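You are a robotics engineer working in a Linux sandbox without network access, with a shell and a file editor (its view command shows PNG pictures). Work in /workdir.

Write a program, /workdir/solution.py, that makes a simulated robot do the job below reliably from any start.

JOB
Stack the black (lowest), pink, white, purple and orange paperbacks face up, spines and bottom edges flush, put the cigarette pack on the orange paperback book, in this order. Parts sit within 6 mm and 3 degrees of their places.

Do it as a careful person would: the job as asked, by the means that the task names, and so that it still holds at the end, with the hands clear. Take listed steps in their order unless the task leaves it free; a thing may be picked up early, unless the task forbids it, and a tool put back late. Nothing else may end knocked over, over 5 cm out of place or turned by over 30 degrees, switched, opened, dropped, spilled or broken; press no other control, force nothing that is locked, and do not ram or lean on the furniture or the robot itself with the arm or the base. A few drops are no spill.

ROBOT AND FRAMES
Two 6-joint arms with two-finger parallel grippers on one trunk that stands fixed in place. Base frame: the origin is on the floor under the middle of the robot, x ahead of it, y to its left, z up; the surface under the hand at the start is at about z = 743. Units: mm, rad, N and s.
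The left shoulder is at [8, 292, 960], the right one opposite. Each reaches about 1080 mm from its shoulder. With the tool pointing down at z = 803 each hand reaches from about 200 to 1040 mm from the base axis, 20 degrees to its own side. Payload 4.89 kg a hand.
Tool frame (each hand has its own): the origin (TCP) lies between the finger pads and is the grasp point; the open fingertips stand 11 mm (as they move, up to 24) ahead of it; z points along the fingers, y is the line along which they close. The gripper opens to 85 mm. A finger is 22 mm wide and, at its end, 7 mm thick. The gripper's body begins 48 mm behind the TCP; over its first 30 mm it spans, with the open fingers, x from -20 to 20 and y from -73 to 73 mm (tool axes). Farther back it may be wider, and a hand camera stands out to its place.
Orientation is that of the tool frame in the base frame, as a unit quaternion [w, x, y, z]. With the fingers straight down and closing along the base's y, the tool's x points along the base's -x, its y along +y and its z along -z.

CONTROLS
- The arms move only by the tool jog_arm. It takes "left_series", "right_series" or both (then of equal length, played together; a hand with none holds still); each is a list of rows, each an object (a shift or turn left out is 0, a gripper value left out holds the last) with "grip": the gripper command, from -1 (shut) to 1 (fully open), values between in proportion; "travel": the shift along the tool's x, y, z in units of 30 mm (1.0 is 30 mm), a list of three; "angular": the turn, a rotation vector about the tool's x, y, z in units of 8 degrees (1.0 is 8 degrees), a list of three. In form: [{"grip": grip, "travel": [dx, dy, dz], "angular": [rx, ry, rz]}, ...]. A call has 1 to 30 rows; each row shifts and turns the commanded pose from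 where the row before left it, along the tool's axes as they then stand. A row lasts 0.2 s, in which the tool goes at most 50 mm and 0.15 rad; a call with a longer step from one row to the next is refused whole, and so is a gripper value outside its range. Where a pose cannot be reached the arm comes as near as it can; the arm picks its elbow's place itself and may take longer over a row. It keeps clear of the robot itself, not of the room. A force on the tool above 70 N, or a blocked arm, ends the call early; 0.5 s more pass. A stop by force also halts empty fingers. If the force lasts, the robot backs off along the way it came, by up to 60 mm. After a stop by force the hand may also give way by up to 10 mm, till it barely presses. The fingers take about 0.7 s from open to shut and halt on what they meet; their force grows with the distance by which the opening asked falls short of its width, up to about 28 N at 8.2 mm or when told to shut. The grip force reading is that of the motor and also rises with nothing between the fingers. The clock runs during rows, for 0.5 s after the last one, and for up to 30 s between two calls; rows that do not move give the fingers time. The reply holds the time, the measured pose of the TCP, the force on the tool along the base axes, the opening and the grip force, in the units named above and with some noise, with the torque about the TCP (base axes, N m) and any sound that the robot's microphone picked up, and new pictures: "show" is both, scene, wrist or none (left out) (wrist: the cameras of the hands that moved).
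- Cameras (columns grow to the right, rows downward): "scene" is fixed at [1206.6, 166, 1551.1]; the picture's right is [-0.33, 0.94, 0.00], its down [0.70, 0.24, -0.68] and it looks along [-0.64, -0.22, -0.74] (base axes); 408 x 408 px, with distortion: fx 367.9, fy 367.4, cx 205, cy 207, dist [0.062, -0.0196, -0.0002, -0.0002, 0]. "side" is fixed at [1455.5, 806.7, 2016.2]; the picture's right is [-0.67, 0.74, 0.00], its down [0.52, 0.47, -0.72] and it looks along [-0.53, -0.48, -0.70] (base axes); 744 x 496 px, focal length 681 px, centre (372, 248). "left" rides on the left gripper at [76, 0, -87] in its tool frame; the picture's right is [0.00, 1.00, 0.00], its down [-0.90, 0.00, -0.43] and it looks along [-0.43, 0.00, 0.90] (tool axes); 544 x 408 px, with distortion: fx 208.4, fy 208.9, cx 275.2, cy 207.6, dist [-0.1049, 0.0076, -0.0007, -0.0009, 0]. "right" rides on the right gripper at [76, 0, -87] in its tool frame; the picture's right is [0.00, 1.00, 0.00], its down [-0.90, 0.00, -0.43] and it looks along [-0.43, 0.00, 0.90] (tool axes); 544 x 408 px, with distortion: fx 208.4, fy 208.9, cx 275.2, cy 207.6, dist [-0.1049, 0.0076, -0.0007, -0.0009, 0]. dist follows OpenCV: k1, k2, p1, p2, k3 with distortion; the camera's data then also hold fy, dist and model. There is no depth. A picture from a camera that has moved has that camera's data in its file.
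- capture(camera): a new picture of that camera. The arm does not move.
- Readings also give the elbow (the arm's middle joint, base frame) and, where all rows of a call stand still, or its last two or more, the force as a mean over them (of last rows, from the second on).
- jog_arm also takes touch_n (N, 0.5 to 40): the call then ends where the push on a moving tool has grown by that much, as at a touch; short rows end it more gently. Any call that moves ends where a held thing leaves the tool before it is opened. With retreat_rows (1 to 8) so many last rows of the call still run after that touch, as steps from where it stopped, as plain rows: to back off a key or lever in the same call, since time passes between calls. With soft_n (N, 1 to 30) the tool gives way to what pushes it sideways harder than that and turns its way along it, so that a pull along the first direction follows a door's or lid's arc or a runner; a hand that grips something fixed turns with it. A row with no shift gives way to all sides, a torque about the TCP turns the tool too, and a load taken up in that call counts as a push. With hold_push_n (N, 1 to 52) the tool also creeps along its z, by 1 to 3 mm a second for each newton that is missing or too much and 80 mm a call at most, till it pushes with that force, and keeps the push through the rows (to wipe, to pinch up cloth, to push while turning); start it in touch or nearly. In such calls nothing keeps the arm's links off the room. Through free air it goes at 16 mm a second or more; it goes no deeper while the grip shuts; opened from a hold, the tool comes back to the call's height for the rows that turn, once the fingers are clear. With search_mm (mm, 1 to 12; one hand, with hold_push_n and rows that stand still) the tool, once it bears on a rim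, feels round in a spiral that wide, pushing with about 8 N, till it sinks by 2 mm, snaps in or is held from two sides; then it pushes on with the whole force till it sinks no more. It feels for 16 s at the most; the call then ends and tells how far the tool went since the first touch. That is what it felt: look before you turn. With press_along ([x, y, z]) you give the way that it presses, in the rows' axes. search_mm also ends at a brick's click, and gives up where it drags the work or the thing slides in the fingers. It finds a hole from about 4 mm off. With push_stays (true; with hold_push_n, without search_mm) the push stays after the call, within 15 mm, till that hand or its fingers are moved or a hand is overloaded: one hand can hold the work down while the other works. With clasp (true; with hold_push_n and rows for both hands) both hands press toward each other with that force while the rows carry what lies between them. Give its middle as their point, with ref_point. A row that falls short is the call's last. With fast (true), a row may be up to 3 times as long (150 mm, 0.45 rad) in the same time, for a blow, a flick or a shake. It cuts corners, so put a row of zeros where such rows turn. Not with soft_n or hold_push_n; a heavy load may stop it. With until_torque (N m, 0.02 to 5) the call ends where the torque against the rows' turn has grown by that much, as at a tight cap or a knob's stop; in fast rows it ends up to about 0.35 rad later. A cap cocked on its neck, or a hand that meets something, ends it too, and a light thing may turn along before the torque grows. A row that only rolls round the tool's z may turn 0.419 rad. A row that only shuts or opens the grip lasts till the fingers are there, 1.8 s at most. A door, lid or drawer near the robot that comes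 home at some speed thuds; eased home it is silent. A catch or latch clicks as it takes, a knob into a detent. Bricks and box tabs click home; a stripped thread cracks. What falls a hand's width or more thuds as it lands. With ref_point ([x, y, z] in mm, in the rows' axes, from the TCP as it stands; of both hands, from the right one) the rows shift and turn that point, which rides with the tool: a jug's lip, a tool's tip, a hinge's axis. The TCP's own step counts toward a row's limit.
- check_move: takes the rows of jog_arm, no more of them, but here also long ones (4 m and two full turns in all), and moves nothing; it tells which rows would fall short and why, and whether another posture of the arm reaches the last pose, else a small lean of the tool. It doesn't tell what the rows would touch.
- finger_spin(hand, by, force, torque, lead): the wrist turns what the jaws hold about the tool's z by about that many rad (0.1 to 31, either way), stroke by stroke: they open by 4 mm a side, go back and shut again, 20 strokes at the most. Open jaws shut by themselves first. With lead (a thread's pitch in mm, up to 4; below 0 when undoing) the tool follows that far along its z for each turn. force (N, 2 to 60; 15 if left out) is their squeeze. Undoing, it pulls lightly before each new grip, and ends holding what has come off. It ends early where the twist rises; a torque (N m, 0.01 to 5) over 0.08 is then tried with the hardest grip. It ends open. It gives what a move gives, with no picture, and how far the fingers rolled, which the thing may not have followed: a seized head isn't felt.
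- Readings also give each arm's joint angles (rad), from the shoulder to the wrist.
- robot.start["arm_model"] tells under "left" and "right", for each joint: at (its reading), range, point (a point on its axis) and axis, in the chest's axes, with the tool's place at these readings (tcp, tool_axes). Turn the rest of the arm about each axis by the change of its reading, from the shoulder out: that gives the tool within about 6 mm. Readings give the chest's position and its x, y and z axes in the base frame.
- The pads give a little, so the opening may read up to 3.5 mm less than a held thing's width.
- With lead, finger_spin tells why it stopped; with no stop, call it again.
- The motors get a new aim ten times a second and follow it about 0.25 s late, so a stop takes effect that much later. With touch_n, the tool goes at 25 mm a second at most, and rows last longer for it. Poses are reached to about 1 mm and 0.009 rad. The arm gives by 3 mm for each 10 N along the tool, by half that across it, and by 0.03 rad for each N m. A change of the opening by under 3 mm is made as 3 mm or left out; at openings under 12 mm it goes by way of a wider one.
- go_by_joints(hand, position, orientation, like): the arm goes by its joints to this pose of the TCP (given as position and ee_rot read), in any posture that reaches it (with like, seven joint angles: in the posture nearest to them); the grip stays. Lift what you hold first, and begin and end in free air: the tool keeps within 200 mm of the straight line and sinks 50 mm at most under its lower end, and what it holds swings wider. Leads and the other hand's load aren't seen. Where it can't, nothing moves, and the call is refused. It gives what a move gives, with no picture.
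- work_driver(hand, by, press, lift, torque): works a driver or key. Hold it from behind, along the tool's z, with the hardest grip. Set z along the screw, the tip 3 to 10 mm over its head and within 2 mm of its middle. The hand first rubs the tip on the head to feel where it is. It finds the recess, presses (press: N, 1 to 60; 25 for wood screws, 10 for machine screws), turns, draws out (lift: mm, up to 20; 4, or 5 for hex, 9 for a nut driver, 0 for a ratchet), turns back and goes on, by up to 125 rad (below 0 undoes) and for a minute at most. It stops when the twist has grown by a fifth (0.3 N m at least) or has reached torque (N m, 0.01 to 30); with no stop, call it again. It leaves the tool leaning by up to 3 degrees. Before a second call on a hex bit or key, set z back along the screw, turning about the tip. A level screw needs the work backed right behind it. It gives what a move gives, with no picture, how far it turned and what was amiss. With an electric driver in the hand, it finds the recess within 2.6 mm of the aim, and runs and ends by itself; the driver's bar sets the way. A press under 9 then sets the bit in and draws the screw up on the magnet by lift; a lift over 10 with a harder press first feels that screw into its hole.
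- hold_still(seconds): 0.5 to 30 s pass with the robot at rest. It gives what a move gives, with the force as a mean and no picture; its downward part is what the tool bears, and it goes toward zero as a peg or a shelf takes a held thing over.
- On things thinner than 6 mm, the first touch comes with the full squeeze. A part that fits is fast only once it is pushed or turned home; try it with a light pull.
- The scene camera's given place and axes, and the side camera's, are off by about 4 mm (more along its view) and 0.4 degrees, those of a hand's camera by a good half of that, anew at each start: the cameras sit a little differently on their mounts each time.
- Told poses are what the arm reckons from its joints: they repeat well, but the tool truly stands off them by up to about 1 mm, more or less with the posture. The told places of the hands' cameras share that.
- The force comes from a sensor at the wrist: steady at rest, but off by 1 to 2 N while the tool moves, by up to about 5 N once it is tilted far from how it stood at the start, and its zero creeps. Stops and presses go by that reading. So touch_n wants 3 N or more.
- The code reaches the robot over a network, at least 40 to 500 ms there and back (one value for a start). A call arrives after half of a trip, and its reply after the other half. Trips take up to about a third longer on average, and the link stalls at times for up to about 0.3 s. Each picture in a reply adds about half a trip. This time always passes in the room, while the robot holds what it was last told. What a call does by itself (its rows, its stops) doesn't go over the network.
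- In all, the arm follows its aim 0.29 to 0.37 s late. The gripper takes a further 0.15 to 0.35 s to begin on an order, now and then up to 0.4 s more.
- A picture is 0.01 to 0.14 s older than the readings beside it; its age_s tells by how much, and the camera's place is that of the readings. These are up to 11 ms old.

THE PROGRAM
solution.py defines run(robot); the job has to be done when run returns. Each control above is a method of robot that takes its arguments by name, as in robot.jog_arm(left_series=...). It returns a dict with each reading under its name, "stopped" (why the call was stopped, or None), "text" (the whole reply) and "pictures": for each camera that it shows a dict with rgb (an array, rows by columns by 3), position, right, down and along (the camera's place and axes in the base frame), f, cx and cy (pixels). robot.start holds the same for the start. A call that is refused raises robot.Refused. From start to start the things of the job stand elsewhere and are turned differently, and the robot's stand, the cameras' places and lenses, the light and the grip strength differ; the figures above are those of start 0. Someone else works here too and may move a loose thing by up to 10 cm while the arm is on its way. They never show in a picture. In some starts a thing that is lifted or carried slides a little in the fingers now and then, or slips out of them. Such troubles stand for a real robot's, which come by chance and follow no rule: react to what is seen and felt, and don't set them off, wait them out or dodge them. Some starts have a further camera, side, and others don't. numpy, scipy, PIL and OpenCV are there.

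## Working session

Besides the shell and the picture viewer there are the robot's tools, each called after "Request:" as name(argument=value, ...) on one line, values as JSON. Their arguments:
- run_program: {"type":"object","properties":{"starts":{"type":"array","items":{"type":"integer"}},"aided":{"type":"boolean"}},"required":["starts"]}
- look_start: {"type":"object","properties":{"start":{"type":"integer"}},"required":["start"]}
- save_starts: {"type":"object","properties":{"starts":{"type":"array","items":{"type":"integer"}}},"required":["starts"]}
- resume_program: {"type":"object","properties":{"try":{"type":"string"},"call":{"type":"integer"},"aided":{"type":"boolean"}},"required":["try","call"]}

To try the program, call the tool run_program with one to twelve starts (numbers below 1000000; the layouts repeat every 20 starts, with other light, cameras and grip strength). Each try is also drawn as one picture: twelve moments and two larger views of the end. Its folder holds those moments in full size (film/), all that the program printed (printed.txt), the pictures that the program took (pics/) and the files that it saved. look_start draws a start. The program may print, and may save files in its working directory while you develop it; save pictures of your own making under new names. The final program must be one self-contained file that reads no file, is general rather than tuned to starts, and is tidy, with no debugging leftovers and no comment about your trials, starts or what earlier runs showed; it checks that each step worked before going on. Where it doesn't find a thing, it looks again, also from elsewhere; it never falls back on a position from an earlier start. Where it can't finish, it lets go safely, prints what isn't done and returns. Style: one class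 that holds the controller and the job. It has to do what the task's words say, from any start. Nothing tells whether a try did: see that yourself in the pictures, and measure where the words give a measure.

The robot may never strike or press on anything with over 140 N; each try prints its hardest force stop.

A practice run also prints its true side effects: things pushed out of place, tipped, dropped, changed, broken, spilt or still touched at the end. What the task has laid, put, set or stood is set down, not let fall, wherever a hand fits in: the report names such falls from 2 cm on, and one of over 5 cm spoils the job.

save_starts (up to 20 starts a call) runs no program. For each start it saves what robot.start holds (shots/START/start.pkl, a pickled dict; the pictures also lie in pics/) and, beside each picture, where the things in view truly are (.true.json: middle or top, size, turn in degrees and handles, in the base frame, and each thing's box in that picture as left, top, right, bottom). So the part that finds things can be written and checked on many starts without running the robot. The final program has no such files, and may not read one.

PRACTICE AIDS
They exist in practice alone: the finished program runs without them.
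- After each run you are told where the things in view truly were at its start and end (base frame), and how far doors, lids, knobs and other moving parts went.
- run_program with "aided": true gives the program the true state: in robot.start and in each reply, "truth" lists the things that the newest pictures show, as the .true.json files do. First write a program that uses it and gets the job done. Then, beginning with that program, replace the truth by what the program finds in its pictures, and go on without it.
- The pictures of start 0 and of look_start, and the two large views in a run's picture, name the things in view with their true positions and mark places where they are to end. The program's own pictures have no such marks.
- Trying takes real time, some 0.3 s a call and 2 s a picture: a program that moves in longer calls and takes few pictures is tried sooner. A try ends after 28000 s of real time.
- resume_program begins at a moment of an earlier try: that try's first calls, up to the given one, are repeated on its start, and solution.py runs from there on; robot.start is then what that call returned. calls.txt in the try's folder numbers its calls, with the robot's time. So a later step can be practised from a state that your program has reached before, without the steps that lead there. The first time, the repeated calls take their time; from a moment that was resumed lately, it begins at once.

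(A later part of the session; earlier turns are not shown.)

```bash
cd /workdir/dev && cat p_plan.py
```

```text
# ---------------------------------------------------------------- planning
# A spot is [x, y, yaw]; arrays of many have these last. A box is a spot and two half sizes; arrays have these first.
# A layout maps names to things (spot, level, top, leaning, fixed). A cost of 1 is about one handling.


def shifted(spots, along, across=0.0):
    """Spots moved along their own x and y."""
    x, y, yaw = np.moveaxis(spots, -1, 0)
    c, s = np.cos(yaw, dtype=np.float32), np.sin(yaw, dtype=np.float32)
    return np.stack([x + along * c - across * s, y + along * s + across * c, yaw], -1)


def boxes(spots, half_x, half_y):
    return np.array(np.broadcast_arrays(*np.moveaxis(spots, -1, 0), half_x, half_y), np.float32)


def outline(name, spots, margin=0.0):
    return boxes(spots, SIZES[name][0] / 2 + margin, SIZES[name][1] / 2 + margin)


def corners(name, spots):
    width, length, _ = SIZES[name]
    return np.stack([shifted(spots, i * width / 2, j * length / 2)[..., :2] for i in (-1, 1) for j in (-1, 1)])


def gap(first, second):
    """How far boxes lie apart; negative where they overlap."""
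    (x1, y1, yaw1, a1, b1), (x2, y2, yaw2, a2, b2) = first, second
    c1, s1, c2, s2, dx, dy = np.cos(yaw1), np.sin(yaw1), np.cos(yaw2), np.sin(yaw2), x2 - x1, y2 - y1
    c, s = abs(c1 * c2 + s1 * s2), abs(c1 * s2 - s1 * c2)
    return np.maximum(
        np.maximum(abs(dx * c1 + dy * s1) - a1 - a2 * c - b2 * s, abs(dy * c1 - dx * s1) - b1 - a2 * s - b2 * c),
        np.maximum(abs(dx * c2 + dy * s2) - a2 - a1 * c - b1 * s, abs(dy * c2 - dx * s2) - b2 - a1 * s - b1 * c))


def room(box, others, height=0.0):
    """The gap between boxes and the nearest of the things that rise above a height."""
    least = np.full(box.shape[1:], 1e3, np.float32)
    for thing in others.values():
        if thing.top > height:
            least = np.minimum(least, gap(box, thing.box))
    return least


def without(layout, *names):
    return {name: thing for name, thing in layout.items() if name not in names}


def depth_inside(area, points):
    """How far points lie inside a convex area that is given by its half planes."""
    return -np.max(points @ area[:, :2].T + area[:, 2], axis=-1)


def work_area(table, layout):
    """The round table and, as far as books lie on it, the long table that adjoins it, as half planes."""
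    points = [table + RIM[1] * unit(np.radians(np.arange(0, 360, 10)))]
    for name, thing in layout.items():
        if np.linalg.norm(thing.spot[:2] - table) > RIM[1]:
            points += [corners(name, thing.spot), [[table[0] + RIM[1], 0.75 * thing.spot[1] + 0.25 * table[1]]]]
    return ConvexHull(np.vstack(points)).equations


def strain(margin, ample):
    """The cost of a small margin; infinite where none is left."""
    return np.where(margin < 0, np.inf, 0.4 * np.clip(1 - margin / ample, 0, 1) ** 2)


def flush(name, spots, below=BOOKS[0]):
    """Where a thing belongs in a stack, given the spot of a book in that stack."""
    book = BOOKS[-1] if name == PACK else name
    goal = shifted(spots, (SIZES[book][0] - SIZES[below][0]) / 2, (SIZES[book][1] - SIZES[below][1]) / 2)
    return shifted(goal, 0, PACK_LEAD) if name == PACK else goal


def stack_level(name):
    return sum(SIZES[book][2] for book in BOOKS[:ORDER.index(name)])


def reach_costs(distance):
    return strain(np.minimum(distance - REACH[0], REACH[1] - distance), 60)


def from_base(hand, points):
    return np.linalg.norm(points[..., :2] - BASES[hand], axis=-1)


def crossing_costs(hand, points):
    """The cost of a lone hand's going over to the side where the other one is parked."""
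    return strain(points[..., 1] * np.sign(BASES[hand][1]) + 170, 120)


def facing(name, spots, side, out=0.0):
    """Spots that look outward from the middle of one of a thing's four edges."""
    return shifted(spots + [0, 0, side * QUARTER], SIZES[name][side % 2] / 2 + out)


def finger_room(edges, opening, others, height):
    """The room for two fingers beside an edge, among the things that rise above a height."""
    depth = (FINGER + FINGER_GAP) / 2
    return np.minimum(*(room(boxes(shifted(edges, depth, across * (opening / 2 + 6.5)), depth, 8), others, height)
                        for across in (-1, 1)))


def clasp_costs(name, spots, level, others):
    """The cost of clasping a book at spots, for each of the four sides that the left hand may take."""
    costs = []
    for side in range(4):
        limit = 80 if side % 2 else 74 - 0.09 * abs(spots[..., 1])  # degrees askew at which the arms near each other
        cost = strain(limit - np.degrees(abs(wrap(spots[..., 2] + (side - 1) * QUARTER))), 50)
        for hand, edges in zip(BASES, (facing(name, spots, side), facing(name, spots, side + 2))):
            free = np.minimum(room(boxes(shifted(edges, 14), 26, 76), others, level + 30),
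                              room(boxes(shifted(edges, 90), 25, 30), others, level + 75))
            free = np.minimum(free, finger_room(edges, 85, others, level + 0.2))
            cost = cost + reach_costs(from_base(hand, shifted(edges, 24))) + strain(free - 4, 15)
        costs.append(cost)
    return np.stack(costs, -1)


def pinch_costs(spots, level, others):
    """The cost of pinching the pack at spots, for each hand."""
    middle = shifted(spots, 0, PACK_GRASP)
    free = np.minimum(room(boxes(middle, PACK_OPENING / 2 + 14, FINGER / 2), others, level + 0.2),
                      room(boxes(middle, 76, 26), others, level + 30))
    return np.stack([reach_costs(from_base(hand, middle)) + crossing_costs(hand, middle) + strain(free - 4, 15)
                     for hand in BASES], -1)


def grip_costs(name, spots, level, others):
    return pinch_costs(spots, level, others) if name == PACK else clasp_costs(name, spots, level, others)


def free_spots(name, others, area):
    """A grid of spots where a thing fits on the table."""
    grid = np.meshgrid(np.arange(380, 860, 20), np.arange(-400, 501, 20), np.radians(np.arange(0, 360, 15)))
    spots = np.stack(grid, -1).reshape(-1, 3)
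    spots = spots[depth_inside(area, spots[:, :2]) > 90]
    return spots[room(outline(name, spots), others) > 10]


def push_opening(name, side):
    return min(SIZES[name][1 - side % 2] - 22, 85)


def push_posture(hand, edges):
    """Whether a hand behind an edge pushes toward its base, its lean, and its wrist's distance from the base."""
    toward = BASES[hand] - shifted(edges, 24)[..., :2]
    outward, aside = np.moveaxis(shifted(edges * [0, 0, -1], toward[..., 0], toward[..., 1]), -1, 0)[:2]
    short = -outward - np.sqrt(np.maximum((REACH[1] - 40) ** 2 - aside ** 2, 0))
    lean = np.arcsin(np.clip(short / TOOL_LENGTH, 0, 0.5)) * (outward < -400)
    return outward < 0, lean, np.hypot(aside, abs(outward) - TOOL_LENGTH * np.sin(lean))


def push_costs(name, spots, side, others):
    """The cost of pushing a thing at spots from one side, for each hand; the fingers may stand over thinner things."""
    edges, costs = facing(name, spots, side), []
    free = np.minimum(finger_room(edges, push_opening(name, side), others, SIZES[name][2] - PUSH_FACE),
                      room(boxes(shifted(edges, 14), 26, 76), others, 30))
    for hand in BASES:
        inward, lean, distance = push_posture(hand, edges)
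        camera = boxes(shifted(edges, np.where(inward, -75, 90)), 40, 30)
        around = np.minimum(free, np.where(lean > 0.1, room(camera, others, 24), room(camera, others, 75)))
        costs.append(reach_costs(distance) + crossing_costs(hand, edges) + strain(around - 4, 15))
    return np.stack(costs, -1)


def push_ways(spots, side):
    """The spots that a thing passes when it is pushed from one side, by starting spot, shape of the push and length."""
    aside, curvature = np.transpose(PUSH_SHAPES)[..., None]
    turn = curvature * PUSH_LENGTHS
    chord = PUSH_LENGTHS * np.sinc(turn / (2 * np.pi))
    starts = spots[:, None, None]
    heading = starts[..., 2] + (side + 2) * QUARTER + aside + turn / 2
    return starts + np.concatenate([chord[..., None] * unit(heading), turn[..., None] + 0 * starts[..., 2:]], -1)


def sliding_room(name, spots, layout, area, ride):
    """How much room a thing has on the table at spots.

    In a first push it may stay as close to anything as it is now, and ride so much farther onto what it lies on.
    """
    now = layout[name]
    spare = depth_inside(area, spots[..., :2]) - min(60, depth_inside(area, now.spot[:2]) - 4)
    for thing in without(layout, name).values():
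        least, present = 18 if thing.fixed else 6, gap(now.box, thing.box)
        if ride:
            lies_on = now.level > thing.level and present < -2 and not thing.fixed
            least = present - ride if lies_on else min(least, present - 2)
        spare = np.minimum(spare, gap(outline(name, spots), thing.box) - least)
    return spare


def cheapest_apart(spots, costs, cell):
    """Picks the cheapest of the spots in each cell of a grid."""
    order = np.argsort(costs)
    cells = np.floor(spots[order] / [cell, cell, cell / 110]).astype(int) @ [1000000, 1000, 1]
    return order[np.unique(cells, return_index=True)[1]]


def push_field(name, layout, area, must_land=True):
    """Where up to three pushes take a thing: the spots, their costs, and a function for the pushes to one of them.

    Where it need not land on the table, there is a single push.
    """
    others = without(layout, name)
    starts, totals = layout[name].spot[None], np.zeros(1)
    origins = np.array([-1])
    found = np.zeros((0, 9))  # x, y, yaw, cost, row of the start, hand, side, shape, length
    for ride in (40, 0, 0) if must_land else (300,):
        known = len(found)
        for side in range(4):
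            usable = np.isfinite(push_costs(name, starts, side, others)).any(axis=-1)
            ways = push_ways(starts[usable], side)
            tight = strain(sliding_room(name, ways, layout, area, ride), 15)
            costs = np.maximum.accumulate(push_costs(name, ways, side, others) + tight[..., None], axis=2)
            hands = costs.argmin(axis=-1)
            costs = costs.min(axis=-1) + totals[usable, None, None] + 1 + PUSH_LENGTHS / 500 + abs(ways[..., 2] - ways[..., :1, 2]) / 5
            landed = (room(outline(name, ways), others) > (14 if layout[name].level else 8)) | (not must_land)
            start, shape, length = at = np.nonzero(np.isfinite(costs) & landed & (PUSH_LENGTHS > 0))
            rows = [ways[at], costs[at], origins[usable][start], hands[at], np.full(len(start), side), shape, length]
            found = np.vstack([found, np.column_stack(rows)])
        origins = cheapest_apart(found[:, :3], found[:, 3], 40)
        origins = origins[origins >= known]
        origins = origins[np.argsort(found[origins, 3] + np.linalg.norm(found[origins, :2] - HANDY, axis=1) / 150)[:80]]
        starts, totals = found[origins, :3], found[origins, 3]
    ends = cheapest_apart(found[:, :3], found[:, 3], 14)

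    def pushes_to(end):
        pushes, row = [], ends[end]
        while row >= 0:
            row, hand, side, shape, length = found[row, 4:].astype(int)
            start = found[row, :3] if row >= 0 else layout[name].spot
            pushes.insert(0, ("push", (list(BASES)[hand], side), push_ways(start[None], side)[0, shape, :length + 1]))
        return pushes

    return found[ends, :3], found[ends, 3], pushes_to


def route(name, layout, area, costs_from):
    """The cheapest way, by pushes or carries or both, to a spot from which costs_from(spots, level) is low.

    Gives the cost, the first step (None to stay) and the boxes that the way needs free.
    """
    thing, others = layout[name], without(layout, name)
    plans = [(np.inf, None, [])]
    places = free_spots(name, others, area)
    costs = grip_costs(name, places, 0, others)
    usable = np.isfinite(costs).any(axis=1)
    places, costs = places[usable], costs[usable]
    put_costs, put_spots = np.full(costs.shape[1], np.inf), np.zeros((costs.shape[1], 3))
    if len(places):
        carry = costs + 1.2 + np.linalg.norm(places[:, :2] - thing.spot[:2], axis=1)[:, None] / 1500
        carry += 0.05 * abs(wrap(places[:, 2:] - thing.spot[2]))
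        onward = costs_from(places, 0)
        onward = np.minimum(onward, (costs + (carry + onward[:, None]).min(axis=0)).min(axis=1))
        costs = carry + onward[:, None]
        put_costs, put_spots = costs.min(axis=0), places[costs.argmin(axis=0)]
    if not thing.leaning:
        plans.append((costs_from(thing.spot[None], thing.level)[0], None, [outline(name, thing.spot, 35)]))
        costs = grip_costs(name, thing.spot, thing.level, others) + put_costs
        grip = np.argmin(costs)
        plans.append((costs[grip], ("carry", grip, put_spots[grip]),
                      [outline(name, spot, 35) for spot in (thing.spot, put_spots[grip])]))
    if thing.leaning or thing.level < 25:
        ends, totals, pushes_to = push_field(name, layout, area)
        if len(ends):
            costs = np.column_stack([grip_costs(name, ends, 0, others) + put_costs, costs_from(ends, 0)])
            costs += totals[:, None]
            end, grip = np.unravel_index(np.argmin(costs), costs.shape)
            pushes = pushes_to(end)
            needed = [outline(name, spot, 35) for spot in (ends[end], *put_spots[grip:grip + 1])]
            for _, (_, side), way in pushes:
                needed += [*outline(name, way[::2], 6).T, boxes(facing(name, way[0], side, 14), 20, 60)]
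            plans.append((costs[end, grip], pushes[0], needed))
    return min(plans, key=lambda plan: plan[0])


def site_judge(layout, area):
    """A function that tells what the rest of the job would cost with the lowest book at given spots."""
    lowest, slides = BOOKS[0], {}
    rest = without(layout, lowest)
    for name in BOOKS[1:]:
        if name in rest and np.isinf(clasp_costs(name, rest[name].spot, 0, without(rest, name))).all():
            ends, costs, _ = push_field(name, rest, area)
            costs = costs[:, None] + clasp_costs(name, ends, 0, without(rest, name))
            picks = [np.argsort(side)[:min(np.isfinite(side).sum(), 240):8] for side in costs.T]
            slides[name] = [(ends[pick], side[pick]) for pick, side in zip(picks, costs.T)]
        rest = without(rest, name)
    apart = abs(np.arange(4) - np.arange(4)[:, None])
    regrips = 1.3 * np.minimum(apart, 4 - apart)

    def judge(spots, lying):
        others = without(layout, lowest)
        costs = strain(depth_inside(area, corners(lowest, spots)).min(axis=0), 15) + (lying and np.inf)
        costs += strain(room(outline(lowest, spots), others) - 8, 25)
        for name in ORDER[1:]:
            alive = np.isfinite(costs)
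            sites, level, thing = spots[alive], stack_level(name), others.pop(name, None)
            around = {**others, lowest: SimpleNamespace(box=outline(lowest, sites), top=level)}
            if name == PACK:
                costs[alive] += np.minimum(pinch_costs(thing.spot, 0, around).min(-1), 1.5) if thing else 0.7
                costs[alive] += pinch_costs(flush(name, sites), level, {}).min(-1)
                continue
            take = clasp_costs(name, thing.spot, 0, around) if thing else np.full((len(sites), 4), 1.5)
            for side, (ends, slide_costs) in enumerate(slides.get(name, ())):
                stack = outline(lowest, sites[:, None])
                free = np.minimum(gap(stack, outline(name, ends)) - 45, gap(stack, outline(name, (ends + thing.spot) / 2)) - 20)
                take[:, side] = np.minimum(take[:, side], np.min(slide_costs + strain(free, 1), axis=1, initial=np.inf))
            put = clasp_costs(name, flush(name, sites), level, others)
            costs[alive] += (take[:, :, None] + regrips + put[:, None, :]).min(axis=(1, 2), initial=np.inf)
        return costs

    return judge


def goal_route(name, layout, area, goal):
    """The route of a thing to its place in the stack; the lowest book's is to a good site for the stack."""
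    others, level = without(layout, name), stack_level(name)
    if name == BOOKS[0]:
        return route(name, layout, area, site_judge(layout, area))
    put = grip_costs(name, goal, level, others)

    def grips(spots, lying):
        return grip_costs(name, spots, lying, others) + put

    cost, step, needed = route(name, layout, area, lambda spots, lying: grips(spots, lying).min(-1))
    if step is None:
        step = ("stack", np.argmin(grips(layout[name].spot, layout[name].level)), goal)
    return cost, step, needed + [outline(name, goal, 35)]


def things_on(name, layout):
    thing = layout[name]
    return [other for other, upper in without(layout, name).items()
            if upper.level > thing.level + 1 and gap(thing.box, upper.box) < -2]


def park_route(name, layout, area, needed):
    """The route that takes a thing to the table, clear of the needed boxes."""
    def costs_from(spots, lying):
        free = np.min([gap(outline(name, spots), box) for box in needed], axis=0)
        near = room(outline(name, spots), without(layout, name))
        ample = 120 if name == PACK else 30
        remote = np.min([from_base(hand, spots) for hand in BASES], axis=0)
        return (strain(free - 8, ample) + strain(near - 8, ample) + strain(REACH[1] - remote, 100) + (lying and np.inf)
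                + np.minimum(grip_costs(name, spots, 0, {}).min(-1), 1.5))

    return route(name, layout, area, costs_from)


def bring_nearer(layout, area):
    """For when no whole way is seen: the first loose thing that can be pushed toward the hands, and that push."""
    for name in ORDER:
        if not (layout[name].fixed or things_on(name, layout)):
            ends, costs, pushes_to = push_field(name, layout, area, must_land=not layout[name].level)
            gains = np.linalg.norm(layout[name].spot[:2] - HANDY) - np.linalg.norm(ends[:, :2] - HANDY, axis=1)
            if np.any(gains > 50 * costs):
                return name, pushes_to(np.argmax(gains - 50 * costs))[0]
    return None


def next_step(name, layout, area, goal):
    """The thing to handle next and the step to take with it, so that the named thing gets to its place."""
    for upper in sorted(things_on(name, layout), key=lambda other: -layout[other].level):
        _, step, _ = park_route(upper, layout, area, [outline(name, layout[name].spot, 30)])
        if step is not None:
            return upper, step
    cost, step, _ = goal_route(name, layout, area, goal)
    best = (cost, name, step)
    loose = [other for other, thing in without(layout, name).items() if not thing.fixed]
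    for blockers in [*combinations(loose[::-1], 1), *combinations(loose, 2)]:
        if np.isfinite(best[0]) and (len(blockers) > 1 or name != BOOKS[0] or step is None):
            break
        cost, _, needed = goal_route(name, without(layout, *blockers), area, goal)
        for blocker in blockers if cost + 1 < best[0] else ():
            uppers = things_on(blocker, layout)
            mover, keep_free = (uppers[0], [outline(blocker, layout[blocker].spot, 30)]) if uppers else (blocker, needed)
            parking, first, _ = park_route(mover, layout, area, keep_free)
            total = cost + parking + 1.5 * (len(uppers) + len(blockers) - 1)
            if first is not None and total < best[0]:
                best = (total, mover, first)
    return best[1:] if np.isfinite(best[0]) else bring_nearer(layout, area)
```

```bash
cd /workdir/dev && cat p_vision.py; cat p_debug.py
```

```text
# ---------------------------------------------------------------- seeing
# A pose is [x, y, z, tilt about x, tilt about y, yaw] of the middle of a top face (mm, rad).
# In a thing's own frame x runs from the spine to the fore-edge and y from the foot to the head.


def axes_of(pose):
    return Rotation.from_rotvec([pose[3], pose[4], 0]).as_matrix() @ turn_z(pose[5])


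def on_face(pose, points):
    """Base-frame places of points given in the plane of a top face."""
    return pose[:3] + points @ axes_of(pose)[:, :2].T


def make_view(name, picture):
    rgb = picture["rgb"].astype(np.float32)
    return SimpleNamespace(
        name=name, rgb=rgb, grey=rgb.mean(axis=2), position=np.array(picture["position"], float),
        axes=np.array([picture[key] for key in ("right", "down", "along")], float),
        focal=np.array([picture["f"], picture.get("fy", picture["f"])]),
        centre=np.array([picture["cx"], picture["cy"]]), dist=picture.get("dist", np.zeros(5)))


def in_camera(view, mount, points):
    """Points in the camera's axes; mount is the camera's shift and turn from its told place."""
    told = (points - view.position) @ view.axes.T
    return (told - mount[:3]) @ Rotation.from_rotvec(mount[3:]).as_matrix()


def sample(view, mount, points, image):
    """The image's values at a grid of base-frame points, and which of them are in the picture."""
    local = in_camera(view, mount, points)
    depth = np.maximum(local[..., 2], 1e-3)
    a, b = local[..., 0] / depth, local[..., 1] / depth
    r2 = np.minimum(a * a + b * b, 4.5)
    k1, k2, p1, p2, k3 = view.dist
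    radial = 1 + r2 * (k1 + r2 * (k2 + r2 * k3))
    u = view.focal[0] * (a * radial + 2 * p1 * a * b + p2 * (r2 + 2 * a * a)) + view.centre[0]
    v = view.focal[1] * (b * radial + 2 * p2 * a * b + p1 * (r2 + 2 * b * b)) + view.centre[1]
    inside = (r2 < 4.5) & (u > 1) & (v > 1) & (u < image.shape[1] - 2) & (v < image.shape[0] - 2)
    u, v = (np.clip(w, -5, 2000).astype(np.float32) for w in (u, v))
    return cv2.remap(image, u, v, cv2.INTER_CUBIC, borderMode=cv2.BORDER_REPLICATE), inside


def face_grid(width, length, cell):
    """Cell middles over a face, laid out like a picture of it with the head at the top."""
    columns, rows = round(width / cell), round(length / cell)
    return np.dstack(np.meshgrid((np.arange(columns) - (columns - 1) / 2) * cell,
                                 ((rows - 1) / 2 - np.arange(rows)) * cell))


def blur(image, sigma):
    return cv2.GaussianBlur(image, (0, 0), sigma)


def contrast(image, floor):
    """Fine detail at an even strength, whatever the light, shade or glare."""
    detail = blur(image, 0.8) - blur(image, 3.0)
    return detail / np.sqrt(blur(detail * detail, 4.0) + floor ** 2)


def make_model(name):
    """A thing's print, prepared as turned stencils for searching and as patches for measuring."""
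    width, length, _ = SIZES[name]
    ink = np.frombuffer(zlib.decompress(base64.b64decode(PRINTS[name])), np.uint8)
    ink = ink.reshape((length + 1) // 2, (width + 1) // 2).astype(np.float32)
    fine = cv2.resize(ink, (width, length), interpolation=cv2.INTER_CUBIC)
    reach, stride = (9, 8) if name == PACK else (13, 13)
    grid, patches = face_grid(width, length, 1), []
    for row in range(reach + 2, length - reach - 2, stride):
        for column in range(reach + 2, width - reach - 2, stride):
            patch = fine[row - reach:row + reach + 1, column - reach:column + reach + 1]
            slopes = np.array(np.gradient(blur(patch, 1.0)))[:, 3:-3, 3:-3].reshape(2, -1)
            weak, strong = np.linalg.eigvalsh(slopes @ slopes.T / slopes.shape[1])
            if weak > 0.008 and weak > 0.08 * strong:
                patches.append((row - reach, column - reach, patch, grid[row, column]))
    cell = 2.0 if name == PACK else 2.5
    coarse = contrast(cv2.resize(fine, None, fx=1 / cell, fy=1 / cell, interpolation=cv2.INTER_AREA), 0.25)
    side = int(np.hypot(*coarse.shape)) // 2 * 2 + 1
    middle, stencils = (np.array(coarse.shape[::-1]) - 1) / 2, []
    for degrees in range(0, 360, 8 if name == PACK else 4):
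        warp = cv2.getRotationMatrix2D(tuple(middle), degrees, 1.0)
        warp[:, 2] += side // 2 - middle
        stencils.append((np.radians(degrees), cv2.warpAffine(coarse, warp, (side, side)) / np.sum(coarse ** 2)))
    return SimpleNamespace(width=width, length=length, patches=patches, cell=cell, coarse=coarse, stencils=stencils)


def search(model, view, mount, height, count=3):
    """The level poses at a height whose print is most like the picture."""
    middle = view.position + view.axes[2] * (height - view.position[2]) / view.axes[2, 2]
    span = min(4.0 * (view.position[2] - height), 1100)
    grid = face_grid(span, span, model.cell) + middle[:2]
    plan, inside = sample(view, mount, np.dstack([grid, np.full(grid.shape[:2], height)]), view.grey)
    pad = len(model.stencils[0][1]) // 2
    plan = np.pad(contrast(plan, 2.0) * inside, pad)
    best, yaws = np.full(grid.shape[:2], -1.0), np.zeros(grid.shape[:2])
    for yaw, stencil in model.stencils:
        score = cv2.matchTemplate(plan, stencil, cv2.TM_CCORR)
        yaws[score > best] = yaw
        best = np.maximum(best, score)
    poses = []
    for _ in range(count):
        at = np.unravel_index(np.argmax(best), best.shape)
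        poses.append(np.array([*grid[at], height, 0, 0, yaws[at]]))
        best[np.linalg.norm(grid - grid[at], axis=2) < 15] = -1
    return poses


def nudge(model, view, mount, pose, radius=30):
    """The pose slid in its own plane to where the whole print is most like the picture."""
    cells, (rows, columns) = round(radius / model.cell), model.coarse.shape
    grid = face_grid((columns + 2 * cells) * model.cell, (rows + 2 * cells) * model.cell, model.cell)
    flat, inside = sample(view, mount, on_face(pose, grid), view.grey)
    score = cv2.matchTemplate(contrast(flat, 2.0) * inside, model.coarse, cv2.TM_CCORR)
    row, column = np.unravel_index(np.argmax(score), score.shape)
    return np.array([*on_face(pose, np.array([column - cells, cells - row]) * model.cell), *pose[3:]])


def match(model, view, mount, pose, radius):
    """Finds the print's patches near a pose; each row is a patch's x and y and its ray in the camera."""
    grid = face_grid(model.width + 2 * radius, model.length + 2 * radius, 1)
    flat, inside = sample(view, mount, on_face(pose, grid), view.grey)
    flat -= blur(flat, 12)
    marks = []
    for row, column, patch, point in model.patches:
        size = len(patch) + 2 * radius
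        window = np.s_[row:row + size, column:column + size]
        if inside[window].mean() < 0.9:
            continue
        score = cv2.matchTemplate(flat[window], patch, cv2.TM_CCOEFF_NORMED)
        i, j = np.unravel_index(np.argmax(score), score.shape)
        if score[i, j] > 0.62 and 0 < i < 2 * radius and 0 < j < 2 * radius:
            down, right = (0.5 * (s[0] - s[2]) / min(s[0] - 2 * s[1] + s[2], -1e-6)
                           for s in (score[i - 1:i + 2, j], score[i, j - 1:j + 2]))
            marks.append([*point, point[0] + j + right - radius, point[1] - (i + down - radius)])
    marks = np.reshape(marks, (-1, 4))
    rays = in_camera(view, mount, on_face(pose, marks[:, 2:]))
    return np.hstack([marks[:, :2], rays[:, :2] / rays[:, 2:]])


def misfit(view, mount, pose, marks):
    """How many pixels the marks lie from where a pose would put them."""
    local = in_camera(view, mount, on_face(pose, marks[:, :2]))
    return (local[:, :2] / local[:, 2:] - marks[:, 2:]) * view.focal[0]


def fit(pose, sightings, slack):
    """The pose that best explains (view, mount, marks) sightings; slack is how freely it may rise and tilt."""
    def residuals(change):
        errors = [misfit(view, mount, pose + change, marks).ravel() for view, mount, marks in sightings]
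        return np.concatenate(errors + [change[2:5] / [5.0, 0.05, 0.05] * 0.3 / slack])

    scale = [1, 1, 1, 0.01, 0.01, 0.01]
    rough = least_squares(residuals, np.zeros(6), x_scale=scale, loss="soft_l1", f_scale=0.5, max_nfev=8)
    return pose + least_squares(residuals, rough.x, x_scale=scale, loss="cauchy", f_scale=0.5, max_nfev=8).x


def track(model, cameras, pose):
    """Refines a rough pose in (view, mount) cameras; gives it with the sightings that agree with it."""
    sightings = []
    for radius in (8, 4, 3):
        sightings = [(view, mount, match(model, view, mount, pose, radius)) for view, mount in cameras]
        sightings = [sighting for sighting in sightings if len(sighting[2]) >= 2]
        if sum(len(marks) for _, _, marks in sightings) < 5:
            return pose, []
        pose = fit(pose, sightings, 1.0)
    agreed = [(view, mount, marks[np.linalg.norm(misfit(view, mount, pose, marks), axis=1) < 1.0])
              for view, mount, marks in sightings]
    return pose, [sighting for sighting in agreed if len(sighting[2]) >= 2]


def coverage(model, sightings):
    """The share of a print's patches that the sightings hold."""
    return len({tuple(point) for _, _, marks in sightings for point in marks[:, :2]}) / len(model.patches)


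def discover(model, cameras, heights):
    """Searches the cameras' pictures for a print; gives its pose as the first camera that finds it tells, or None."""
    for height in heights:
        for camera in cameras:
            tries = [track(model, [camera], pose) for pose in search(model, *camera, height)]
            pose, sightings = max(tries, key=lambda found: coverage(model, found[1]))
            if coverage(model, sightings) > 0.45:
                return pose
    return None


def calibrate(things):
    """Each camera's mount, such that all (pose, lies flat, sightings) agree from whichever side they were seen.

    Gives the mounts and the things' poses.
    """
    def unpack(values):
        rows = values.reshape(-1, 6)
        return dict(zip(CAMERAS, rows)), rows[len(CAMERAS):]

    def residuals(values):
        mounts, changes = unpack(values)
        errors = [mounts[name] / np.repeat([5.0, 0.009] if name in BASES else [12.0, 0.016], 3) for name in CAMERAS]
        for (pose, flat, sightings), change in zip(things, changes):
            errors.append(change / ([50, 50, 0.6, 0.002, 0.002, 0.5] if flat else [50, 50, 20, 0.2, 0.2, 0.5]))
            errors += [misfit(view, mounts[view.name], pose + change, marks).ravel() for view, _, marks in sightings]
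        return np.concatenate(errors)

    scale = np.tile(np.repeat([1, 0.004], 3), len(CAMERAS) + len(things))
    values = 0 * scale
    for loss, spread in (("soft_l1", 2.0), ("cauchy", 0.7)):
        values = least_squares(residuals, values, x_scale=scale, loss=loss, f_scale=spread, max_nfev=8).x
    mounts, changes = unpack(values)
    return mounts, [pose + change for (pose, _, _), change in zip(things, changes)]


def sightings_apart(model, cameras, pose):
    """The good sightings of a print near a pose, found in each camera alone, since the cameras may yet disagree."""
    found = [track(model, [camera], nudge(model, *camera, pose)) for camera in cameras]
    return [sightings[0] for seen, sightings in found if coverage(model, sightings) > 0.45
            and abs(wrap(seen[5] - pose[5])) < 0.07 and np.linalg.norm(seen[:3] - pose[:3]) < 35]


def find_table(cameras):
    """The middle of the round table, by its reddish rim; None if it is not seen."""
    cell = 4.0
    grid = face_grid(1500, 1700, cell) + [700, 0]
    redness = np.zeros(grid.shape[:2], np.float32)
    for view, mount in cameras:
        rgb, inside = sample(view, mount, np.dstack([grid, np.full(grid.shape[:2], TABLE_Z)]), view.rgb)
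        redness += np.clip((rgb[..., 0] - rgb[..., 1]) / (abs(rgb.sum(axis=2)) + 30), 0, 0.15) * inside
    radius = np.linalg.norm(face_grid(2 * RIM[1] + 74, 2 * RIM[1] + 74, cell), axis=2)
    rim = (radius > RIM[0] + 3) & (radius < RIM[1] - 3)
    beside = (abs(radius - RIM[0] + 15) < 12) | (abs(radius - RIM[1] - 15) < 12)
    score = cv2.filter2D(redness, -1, rim / rim.sum() - beside / beside.sum(), borderType=cv2.BORDER_CONSTANT)
    at = np.unravel_index(np.argmax(score), score.shape)
    return grid[at] if score[at] > 2 * score[np.linalg.norm(grid - grid[at], axis=2) > 50].max() else None


# ---- development wrapper
import time, pickle, traceback
np.set_printoptions(precision=1, suppress=True, linewidth=200)
TN={'black':'black paperback book','pink':'pale pink paperback book','white':'white paperback book','purple':'purple paperback book','orange':'orange paperback book','pack':'cigarette pack'}
def run(robot):
    log=open('log.txt','w'); T={}; state=dict(calls=0,t=0,mover=None); ev=[]
    def P(*a): print('%4d %5.0f'%(state['calls'],state['t']),*a,file=log,flush=True)
    def E(*a): P(*a); ev.append(' '.join(map(str,a)))
    class Proxy:
        Refused=robot.Refused; start=robot.start
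        def __getattr__(s,k):
            f=getattr(robot,k)
            def g(**kw):
                r=f(**kw); state['calls']+=1; state['t']=r.get('clock',state['t'])
                for x in r.get('truth') or []:
                    o=T.get(x['name'])
                    if o and x['name'] in TN.values() and x['name']!=TN.get(state['mover']):
                        d=np.subtract(x['centre'],o['centre'])
                        if np.linalg.norm(d)>2.5: E('  !! TRUTH moved',x['name'][:9],d,'yaw',x['yaw']-o['yaw'],'since call',o['call'])
                    T[x['name']]=dict(x,call=state['calls'])
                if r.get('stopped'): P('      STOP',r['stopped'][:100])
                elif 'short' in r.get('text','') and k=='jog_arm': P('      TEXT',[l for l in r['text'].split('\n') if 'short' in l][0][:200])
                for l in r.get('text','').split('\n'):
                    if 'thud' in l or 'sound' in l.lower(): P('      SOUND',l[-150:])
                return r
            return g
    job=BookStacker(Proxy())
    def fmt(s): return '(%.1f %.1f %.1f)'%(s[0],s[1],np.degrees(wrap(s[2])))
    def truth(n):
        t=T.get(TN[n])
        if not t: return ''
        y=np.radians(t['yaw']); c=np.array(t['centre'][:2])+(6*unit(y+QUARTER) if n==PACK else 0)
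        return 'true (%.0f %.0f %.0f) z%.0f tilt %d'%(*c,t['yaw'],t['centre'][2],t['tilt'])
    def thing(n):
        t=job.layout[n]; return '%s %s lv%.1f%s %s'%(n,fmt(t.spot),t.level,' LEAN' if t.leaning else '',truth(n))
    def hook(name,after=None,before=None):
        f=getattr(job,name)
        def g(*a,**k):
            if before: before(*a,**k)
            r=f(*a,**k)
            if after: after(r,*a,**k)
            return r
        setattr(job,name,g)
    G=globals()
    def fhook(name,after):
        f=G[name]
        def g(*a,**k):
            t0=time.time(); r=f(*a,**k); after(r,time.time()-t0,*a,**k); return r
        G[name]=g
    def planned(r,dt,name,*a):
        state['mover']=r and r[0]
        E('PLAN',name,'->',r and r[0],r and r[1] and (r[1][0],str(r[1][1]),fmt(r[1][2] if r[1][0]!='push' else r[1][2][-1])),'%.1fs'%dt)
        if not r: pickle.dump((name,a),open('fail.pkl','wb'))
    fhook('next_step',planned)
    disc=[]
    fhook('discover',lambda r,dt,m,*a: disc.append('%s %d'%([n for n in SIZES if job.models[n] is m][0],r is not None)))
    last={}; info={}
    fhook('track',lambda r,dt,m,cams,p0: last.update(cov=coverage(m,r[1]),n=[len(s[2]) for s in r[1]],pose=r[0],d=r[0]-p0))
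    def lt(): return 'cov %.2f %s d%s z%.1f tilt %.1f'%(last['cov'],last['n'],np.r_[last['d'][:3],np.degrees(last['d'][5])],last['pose'][2]-TABLE_Z,np.degrees(np.hypot(*last['pose'][3:5])))
    hook('survey',lambda r:([P('  ',thing(n)) for n in SIZES],P('  mounts',{k:np.r_[v[:3],np.degrees(v[3:])*10] for k,v in job.mounts.items()},disc)))
    prev={}
    hook('locate',lambda r,n,c: info.update({n:lt()}))
    def look_before(*a,**k): prev.update({n:job.layout[n].spot for n in SIZES}); disc.clear(); info.clear()
    def look_after(r,target=None,held=None):
        for n in info:
            o=offset(n,prev[n],job.layout[n].spot)
            if n==target or o>0: P('     see',r,thing(n),info[n],'moved %.1f'%o)
        if disc: P('     searched',disc)
    hook('look',look_after,look_before)
    hook('close_in',lambda r,n,*a: (P if r else E)('   close_in',r,n,lt()))
    hook('stack_is_unmoved',lambda r,c: (P if r else E)('   stack_unmoved',r,lt()))
    hook('centre_for',lambda r,g,goal,c: P('   centre_for',np.r_[(r-clasp_centre(goal,g.side))[:2],np.degrees((r-clasp_centre(goal,g.side))[2])],lt()))
    def hold_after(r,grip,centre,height,squeeze=SQUEEZE,**k):
        F={h:turn_z(-centre[2])@(job.force(h)-grip.unloaded[h]) for h in BASES}
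        P('      hold',fmt(centre),'h%.1f'%height,'err %.1f'%r if grip.held else 'LOST','F',F['left'],F['right'],'depth %.1f'%grip.depth,'trim',grip.trims['left'],grip.trims['right'],'turn %.2f'%np.degrees(grip.turn),
          'span %.1f'%(np.linalg.norm(job.measured('left')[0][:2]-job.measured('right')[0][:2])-2*grip.half))
    f=job.hold
    def hold(grip,centre,height,squeeze=SQUEEZE,pace=14):
        r=f(grip,centre,height,squeeze,pace); hold_after(r,grip,centre,height,squeeze); return r
    job.hold=hold
    hook('travel',lambda r,t,**k: r or P('      travel failed',{h:job.measured_stance(h)-t[h] for h in t}))
    hook('follow',lambda r,t,*a,**k: 'touch_n' in k and (P if r or k['touch_n']==3 else E)('      follow',r,k,{h:(job.measured(h)[0]-t[h][-1][:3],job.force(h),np.degrees(t[h][-1][3:])) for h in t}))
    hook('hover',lambda r,n,*a: r or E('   hover',r,n))
    hook('pinches_pack',lambda r,h: P('      pinch',r,job.reading[h+'_gripper_width'],job.reading[h+'_gripper_force']))
    hook('in_place',lambda r,n,g: job.layout[n].level>0 and E('  in_place',n,r,'off %.1f'%offset(n,job.layout[n].spot,g),np.r_[turn_z(-g[2])[:2,:2]@(job.layout[n].spot-g)[:2],np.degrees(wrap(job.layout[n].spot[2]-g[2]))]))
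    hook('add_obstacle',lambda r,b,t: np.isfinite(t) and E('  !! obstacle',b,t))
    hook('find',lambda r,n: r or E('  !! hunted',n))
    for k in ('let_go',): hook(k,before=lambda *a,k=k: E('  !!',k,*a))
    t0=time.time()
    try: job.run()
    except Exception: P(traceback.format_exc()); print(traceback.format_exc()[-400:])
    pickle.dump((job.layout,job.area),open('layout.pkl','wb'))
    if all(v in T for v in TN.values()):
        S={n:np.array([*T[TN[n]]['centre'][:2],np.radians(T[TN[n]]['yaw'])]) for n in SIZES}
        print('errors',' '.join('%.1f/%.0f'%(np.linalg.norm((S[n]-g)[:2]),np.degrees(wrap(S[n][2]-g[2]))) for n in ORDER[1:] for g in [flush(n,S['black']) if n!=PACK else S['orange']]))
    print('stack',len(job.stack),'plans',sum(e.startswith('PLAN') for e in ev),[e.strip()[:45] for e in ev if '!!' in e or 'False' in e][:8],'real %.0fs'%(time.time()-t0))
```

```bash
cd /workdir && ls runs | tail -30; grep -h TEXT runs/016*/log.txt | cut -c1-260 | head -30; cat dev/tp2.sh; nproc
```

```text
008_start4
009_start0
009_start117
009_start21
009_start43
009_start65
009_start88
010_start4
011_start19
012_start19
013_start0
013_start19
013_start4
014_start201
014_start202
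014_start203
014_start205
014_start206
014_start207
014_start213
014_start214
015_start203
016_start201
016_start203
016_start205
016_start206
016_start207
016_start209
016_start213
016_start214
 206   398       TEXT left hand out of reach, approached as far as the arm can: row 2 (row 2: joint 3 at its end (1 is at the shoulder); short by 20.0 mm and 0.0 rad)
 207   399       TEXT left hand out of reach, approached as far as the arm can: row 1 (row 1: joint 3 at its end (1 is at the shoulder); short by 11.0 mm and 0.0 rad)
 208   400       TEXT left hand out of reach, approached as far as the arm can: row 1 (row 1: joint 3 at its end (1 is at the shoulder); short by 8.0 mm and 0.0 rad)
export OMP_NUM_THREADS=1; for k in 0 1; do python3 tp.py $1 $(seq $k 2 19) > /tmp/tp$k.txt 2>&1 & done; wait; if grep -q Traceback /tmp/tp0.txt; then tail -8 /tmp/tp0.txt; else cat /tmp/tp[01].txt | sort -n; fi
2
```

```bash
cd /workdir && grep -l TEXT runs/016*/log.txt; f=$(grep -l TEXT runs/016*/log.txt | head -1); grep -n -B14 -A14 TEXT $f | cut -c1-220 | head -70; cat dev/tp.py
```

```text
runs/016_start203/log.txt
110- 180   355       hold (796.1 -108.3 62.1) h62.8 err 0.5 F [28.6  1.5 -0.1] [-28.7  -1.8   0. ] depth 10.3 trim [-2.4 -0.5  0.3] [-2.4  3.1  2.1] turn 0.32 span 21.6
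111- 181   357       hold (796.1 -108.3 62.1) h63.1 err 1.5 F [18.  -0.6 -0.9] [-17.9   0.4   0.2] depth 5.2 trim [-2.  -0.8  0.8] [-2.   2.5  1.7] turn 0.09 span 22.0
112- 182   359       hold (796.1 -108.3 62.1) h63.1 err 1.7 F [ 5.2 -0.8 -1.1] [-5.2  0.5 -1. ] depth -0.1 trim [-1.3 -0.5  1. ] [-1.3  1.   1.2] turn -0.15 span 22.0
113- 187   363      see True orange (795.0 -109.4 152.2) lv61.9 true (796 -109 152) z809 tilt 0 cov 1.00 [25, 27, 12] d[-1.  -1.1  0.8  0. ] z78.6 tilt 0.5 moved 1.7
114- 187   363   in_place orange True off 1.7 [0.5 1.4 0.1]
115- 187   363 PLAN pack -> pack ('stack', '0', '(794.7 -111.0 152.1)') 0.5s
116- 192   373      see True pack (849.2 55.5 142.4) lv0.0 true (849 54 143) z753 tilt 0 cov 1.00 [13, 13] d[-0.   1.8 -2.1 -0.6] z18.7 tilt 1.9 moved 1.4
117- 195   376    close_in True pack cov 0.92 [12] d[ 0.1  0.6  0.2 -0.2] z21.2 tilt 1.2
118- 196   380       follow True {'touch_n': 5} {'left': (array([ 0.6,  0.4, -0. ]), array([ 0.3, -0.1,  0.9]), array([232.4,   0. ]))}
119- 198   384       pinch True 45.6 13.1
120- 199   385       pinch True 45.6 12.5
121- 200   387       pinch True 45.6 12.6
122- 201   389       pinch True 45.6 12.5
123- 203   393       follow True {'touch_n': 3} {'left': (array([-0.1,  0.6,  0.4]), array([0. , 0.2, 2. ]), array([242.1,   0. ]))}
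124: 206   398       TEXT left hand out of reach, approached as far as the arm can: row 2 (row 2: joint 3 at its end (1 is at the shoulder); short by 20.0 mm and 0.0 rad)
125: 207   399       TEXT left hand out of reach, approached as far as the arm can: row 1 (row 1: joint 3 at its end (1 is at the shoulder); short by 11.0 mm and 0.0 rad)
126: 208   400       TEXT left hand out of reach, approached as far as the arm can: row 1 (row 1: joint 3 at its end (1 is at the shoulder); short by 8.0 mm and 0.0 rad)
127- 211   400      see True pack (793.4 -109.7 150.9) lv77.8 true (794 -111 152) z831 tilt 0 cov 0.92 [11, 12] d[-0.8  2.3 -3.  -1.6] z95.8 tilt 3.5 moved 2.8
128- 211   400   in_place pack True off 2.8 [ 1.7 -0.5 -1.2]
import sys,pickle,time
for f in ('p_head.py','p_plan.py'): exec(open('/workdir/dev/'+f).read())
np.set_printoptions(precision=0,suppress=True,linewidth=200)
L=pickle.load(open('/workdir/dev/layouts.pkl','rb'))
def sim(i,seed=0,verbose=False):
    rng=np.random.default_rng(seed); C,sp=L[i]; sp={n:s.copy() for n,s in sp.items()}
    if seed:
        d=np.r_[rng.uniform(-25,25,2),0]; C=C+d[:2]; sp={n:s+d for n,s in sp.items()}
        for n in ('purple','orange','pack','white'):
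            for _ in range(20):
                s=sp[n]+[*rng.uniform(-40,40,2),rng.uniform(-3.14,3.14) if n!='white' else rng.uniform(-.2,.2)]
                if min(gap(outline(n,s),outline(m,sp[m])) for m in sp if m!=n)>5 and (n in('purple','orange') or np.linalg.norm(s[:2]-C)<255): sp[n]=s; break
    pts=np.vstack([C+RIM[1]*unit(np.radians(np.arange(0,360,10)))]+[corners(n,sp[n]) for n in ('purple','orange')])
    area=work_area(C,{n:SimpleNamespace(spot=s) for n,s in sp.items()})
    stack=[]; log=[]; t0=time.time(); tmax=0
    for it in range(25):
        if len(stack)==6: break
        lay={}
        for n in sp:
            lean=n=='black' and n not in stack and gap(outline(n,sp[n]),outline('pink',sp['pink']))<0
            lv=stack_level(n) if n in stack else (7 if lean else 0)
            if lean and gap(boxes(sp[n],0,0),outline('pink',sp['pink']))<-25: lean,lv=False,9
            lay[n]=SimpleNamespace(spot=sp[n],box=outline(n,sp[n]),level=lv,top=lv+SIZES[n][2],leaning=lean,fixed=n in stack)
        lay['wall']=SimpleNamespace(box=boxes(np.array([C[0],C[1]+WORK_DEPTH+500,0]),1000,500),level=0,top=np.inf,leaning=False,fixed=True)
        n=(BOOKS+(PACK,))[len(stack)]
        t1=time.time(); r=next_step(n,lay,area,flush(n,sp['black'])); tmax=max(tmax,time.time()-t1)
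        if r is None: log.append('FAIL '+n); break
        m,st=r
        if st is None: stack.append(m); log.append('site%s'%np.r_[sp[m][:2],np.degrees(sp[m][2])].round().astype(int)); continue
        if st[0]=='push':
            d=(st[2][-1]-sp[m])+[*rng.normal(0,2,2),0]; sp[m]=sp[m]+d+[0,0,rng.normal(0,.01)]; log.append('%s:%s%d%s'%(m[:2],st[1][0][0],st[1][1],np.r_[d[:2],np.degrees(d[2])].round().astype(int)))
        else:
            a=lambda s:np.degrees(wrap(s[2]+st[1]*QUARTER-QUARTER))
            log.append('%s:%s%d'%(m[:2],st[0][0].upper(),st[1])+('(%d>%d)'%(a(sp[m]),a(st[2])) if m!=PACK else str(st[2][:2].round().astype(int)))); sp[m]=st[2]+[*rng.normal(0,.7,2),0]
            if st[0]=='stack': stack.append(m)
    ok=len(stack)==6
    if not ok: pickle.dump((n,lay,area),open(f'/tmp/fail_{i}_{seed}.pkl','wb'))
    if verbose or not ok: print(i,seed,'OK' if ok else 'FAIL',len(log)-1,'%.0fs/%.0fs'%(time.time()-t0,tmax),' '.join(log),flush=True)
    return ok,len(log)-1
if __name__=='__main__':
    seed=int(sys.argv[1]); ids=list(map(int,sys.argv[2:])) or range(20)
    R=[sim(i,seed,True if seed==0 or sys.argv[2:] else False) for i in ids]; print(sum(r[0] for r in R),np.mean([r[1] for r in R]))

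def draw(lay,area,size=1):
    im=np.full((1000,700,3),255,'u1'); P=lambda p:np.int32(np.stack([p[...,0]-350+0*p[...,0],550-p[...,1]],-1))
    X,Y=np.meshgrid(np.arange(700)+350,550-np.arange(1000)); G=np.dstack([X,Y]).astype(float)
    im[depth_inside(area,G)>0]=225
    for b in BASES.values(): cv2.circle(im,tuple(map(int,P(b))),900,(0,150,0),1)
    col=dict(black=(0,0,0),pink=(200,150,255),white=(200,200,0),purple=(160,0,120),orange=(0,120,255),pack=(0,120,0))
    for n,t in without(lay,'wall').items():
        c=corners(n,t.spot)[[0,1,3,2]]; cv2.polylines(im,[P(c)],True,col[n],2); cv2.line(im,tuple(map(int,P(c[0]))),tuple(map(int,P(c[1]))),col[n],5)
    return im
```

```bash
cd /workdir && grep -n -E "PLAN|hover|hunted|see " runs/016_start206/log.txt | cut -c1-220 | head -50
```

```text
8:  12    21 PLAN black -> black ('push', "('right', np.int64(1))", '(914.0 -243.6 53.9)') 10.6s
9:  17    52      see True black (753.0 -227.1 91.6) lv8.1 LEAN true (753 -227 92) z755 tilt 3 cov 1.00 [62, 62] d[ 0.2  0.3  0.1 -0.1] z29.0 tilt 3.2 moved 0.5
12:  27    73      see True black (910.2 -249.3 53.8) lv0.0 true (911 -249 54) z748 tilt 0 cov 1.00 [62, 29] d[-3.8 -5.7 -0.1 -0.1] z20.8 tilt 0.1 moved 7.1
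13:  27    73 PLAN black -> pink ('push', "('right', np.int64(3))", '(646.3 -235.7 141.8)') 6.7s
14:  31    83      see True pink (699.0 -126.9 141.8) lv0.0 true (701 -129 142) z745 tilt 0 cov 1.00 [12, 45, 54] d[-1.3  1.6 -0.3 -0.2] z8.7 tilt 2.0 moved 2.2
17:  40   100      see True pink (644.0 -234.1 141.5) lv0.0 true (646 -236 142) z745 tilt 0 cov 1.00 [48, 62] d[-2.4  1.6 -0.3 -0.4] z8.7 tilt 0.7 moved 3.4
18:  40   100 PLAN black -> pink ('carry', '0', '(840.0 20.0 75.0)') 15.1s
19:  45   115      see True pink (645.4 -235.3 141.4) lv0.0 true (646 -236 142) z745 tilt 0 cov 0.92 [39, 56, 36] d[ 1.4 -1.2  2.  -0.2] z11.0 tilt 0.4 moved 2.1
39:  76   163      see True pink (838.4 20.6 74.2) lv0.0 true (839 19 74) z745 tilt 0 cov 0.94 [17, 53, 59] d[-1.5  0.4  0.2 -0.9] z9.2 tilt 0.1 moved 3.1
40:  76   163 PLAN black -> black ('push', "('right', np.int64(3))", '(746.3 -178.6 79.5)') 4.2s
41:  80   175      see False black (910.2 -249.3 53.8) lv0.0 true (911 -249 54) z748 tilt 0 cov 0.10 [6] d[-20.8  83.1 -49.4  -3. ] z-28.4 tilt 2.7 moved 0.0
43:  84   185      see True black (910.1 -250.4 53.7) lv0.0 true (911 -249 54) z748 tilt 0 cov 1.00 [37, 62, 29] d[-0.1 -1.2  0.4 -0. ] z21.3 tilt 0.2 moved 1.3
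44:  84   185   !! hunted black
45:  84   185    hover False black
46:  84   185 PLAN black -> black ('push', "('right', np.int64(3))", '(746.3 -179.6 79.5)') 4.1s
47:  88   196      see False black (910.1 -250.4 53.7) lv0.0 true (911 -249 54) z748 tilt 0 cov 0.11 [7] d[-4.9 11.1 -9.1  0.9] z11.9 tilt 2.7 moved 0.0
49:  92   205      see True black (910.2 -250.6 53.6) lv0.0 true (911 -249 54) z748 tilt 0 cov 1.00 [33, 60, 29] d[ 0.1 -0.2  0.1 -0. ] z21.3 tilt 0.4 moved 0.3
50:  92   205   !! hunted black
51:  92   205    hover False black
52:  92   205 PLAN black -> black ('push', "('right', np.int64(3))", '(746.4 -179.6 79.4)') 4.3s
53:  96   215      see False black (910.2 -250.6 53.6) lv0.0 true (911 -249 54) z748 tilt 0 cov 0.11 [7] d[ -8.   24.3 -17.    0.4] z4.0 tilt 0.8 moved 0.0
55: 100   226      see True black (910.0 -250.5 53.7) lv0.0 true (911 -249 54) z748 tilt 0 cov 1.00 [36, 62, 29] d[-0.1  0.1  0.1  0. ] z21.3 tilt 0.2 moved 0.2
56: 100   226   !! hunted black
57: 100   226    hover False black
58: 100   226 PLAN black -> black ('push', "('right', np.int64(3))", '(746.3 -179.5 79.4)') 7.6s
59: 104   238      see False black (910.0 -250.5 53.7) lv0.0 true (911 -249 54) z748 tilt 0 cov 0.13 [8] d[  4.4 -51.7  28.1   2.2] z49.1 tilt 0.5 moved 0.0
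61: 108   248      see True black (910.1 -250.5 53.7) lv0.0 true (911 -249 54) z748 tilt 0 cov 1.00 [37, 61, 29] d[ 0.  0. -0.  0.] z21.1 tilt 0.2 moved 0.1
62: 108   248   !! hunted black
63: 108   248    hover False black
64: 108   248 PLAN black -> black ('push', "('right', np.int64(3))", '(746.4 -179.5 79.4)') 3.6s
65: 112   258      see False black (910.1 -250.5 53.7) lv0.0 true (911 -249 54) z748 tilt 0 cov 0.11 [7] d[-2.6  6.4 -2.7  0.2] z18.3 tilt 1.7 moved 0.0
67: 116   268      see True black (910.2 -250.4 53.7) lv0.0 true (911 -249 54) z748 tilt 0 cov 1.00 [33, 61, 29] d[0.1 0.1 0.  0.1] z21.0 tilt 0.2 moved 0.1
68: 116   268   !! hunted black
69: 116   268    hover False black
70: 116   268 PLAN black -> black ('push', "('right', np.int64(3))", '(746.4 -179.5 79.5)') 9.5s
71: 120   282      see False black (910.2 -250.4 53.7) lv0.0 true (911 -249 54) z748 tilt 0 cov 0.15 [9] d[-10.6  31.7 -22.1  -0.3] z-1.1 tilt 1.8 moved 0.0
73: 124   294      see True black (909.9 -250.4 53.6) lv0.0 true (911 -249 54) z748 tilt 0 cov 1.00 [35, 61, 29] d[-0.3  0.   0.3 -0. ] z21.2 tilt 0.2 moved 0.4
74: 124   294   !! hunted black
75: 124   294    hover False black
76: 124   294 PLAN black -> black ('push', "('right', np.int64(3))", '(746.2 -179.3 79.4)') 7.9s
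77: 128   307      see False black (909.9 -250.4 53.6) lv0.0 true (911 -249 54) z748 tilt 0 cov 0.11 [7] d[-13.4  51.1 -30.4  -1.2] z-9.4 tilt 1.2 moved 0.0
79: 132   319      see True black (910.1 -250.6 53.7) lv0.0 true (911 -249 54) z748 tilt 0 cov 1.00 [36, 62, 29] d[ 0.2 -0.2  0.2  0.1] z21.3 tilt 0.2 moved 0.4
80: 132   319   !! hunted black
81: 132   319    hover False black
82: 132   319 PLAN black -> black ('push', "('right', np.int64(3))", '(746.3 -179.7 79.5)') 7.4s
83: 136   332      see False black (910.1 -250.6 53.7) lv0.0 true (911 -249 54) z748 tilt 0 cov 0.11 [7] d[-13.4  51.1 -30.4  -1.2] z-9.4 tilt 1.3 moved 0.0
85: 140   344      see True black (910.1 -250.5 53.7) lv0.0 true (911 -249 54) z748 tilt 0 cov 1.00 [34, 61, 29] d[0.  0.  0.1 0.1] z21.3 tilt 0.3 moved 0.1
86: 140   344   !! hunted black
87: 140   344    hover False black
88: 140   344 PLAN black -> black ('push', "('right', np.int64(3))", '(746.2 -179.7 79.5)') 9.0s
```

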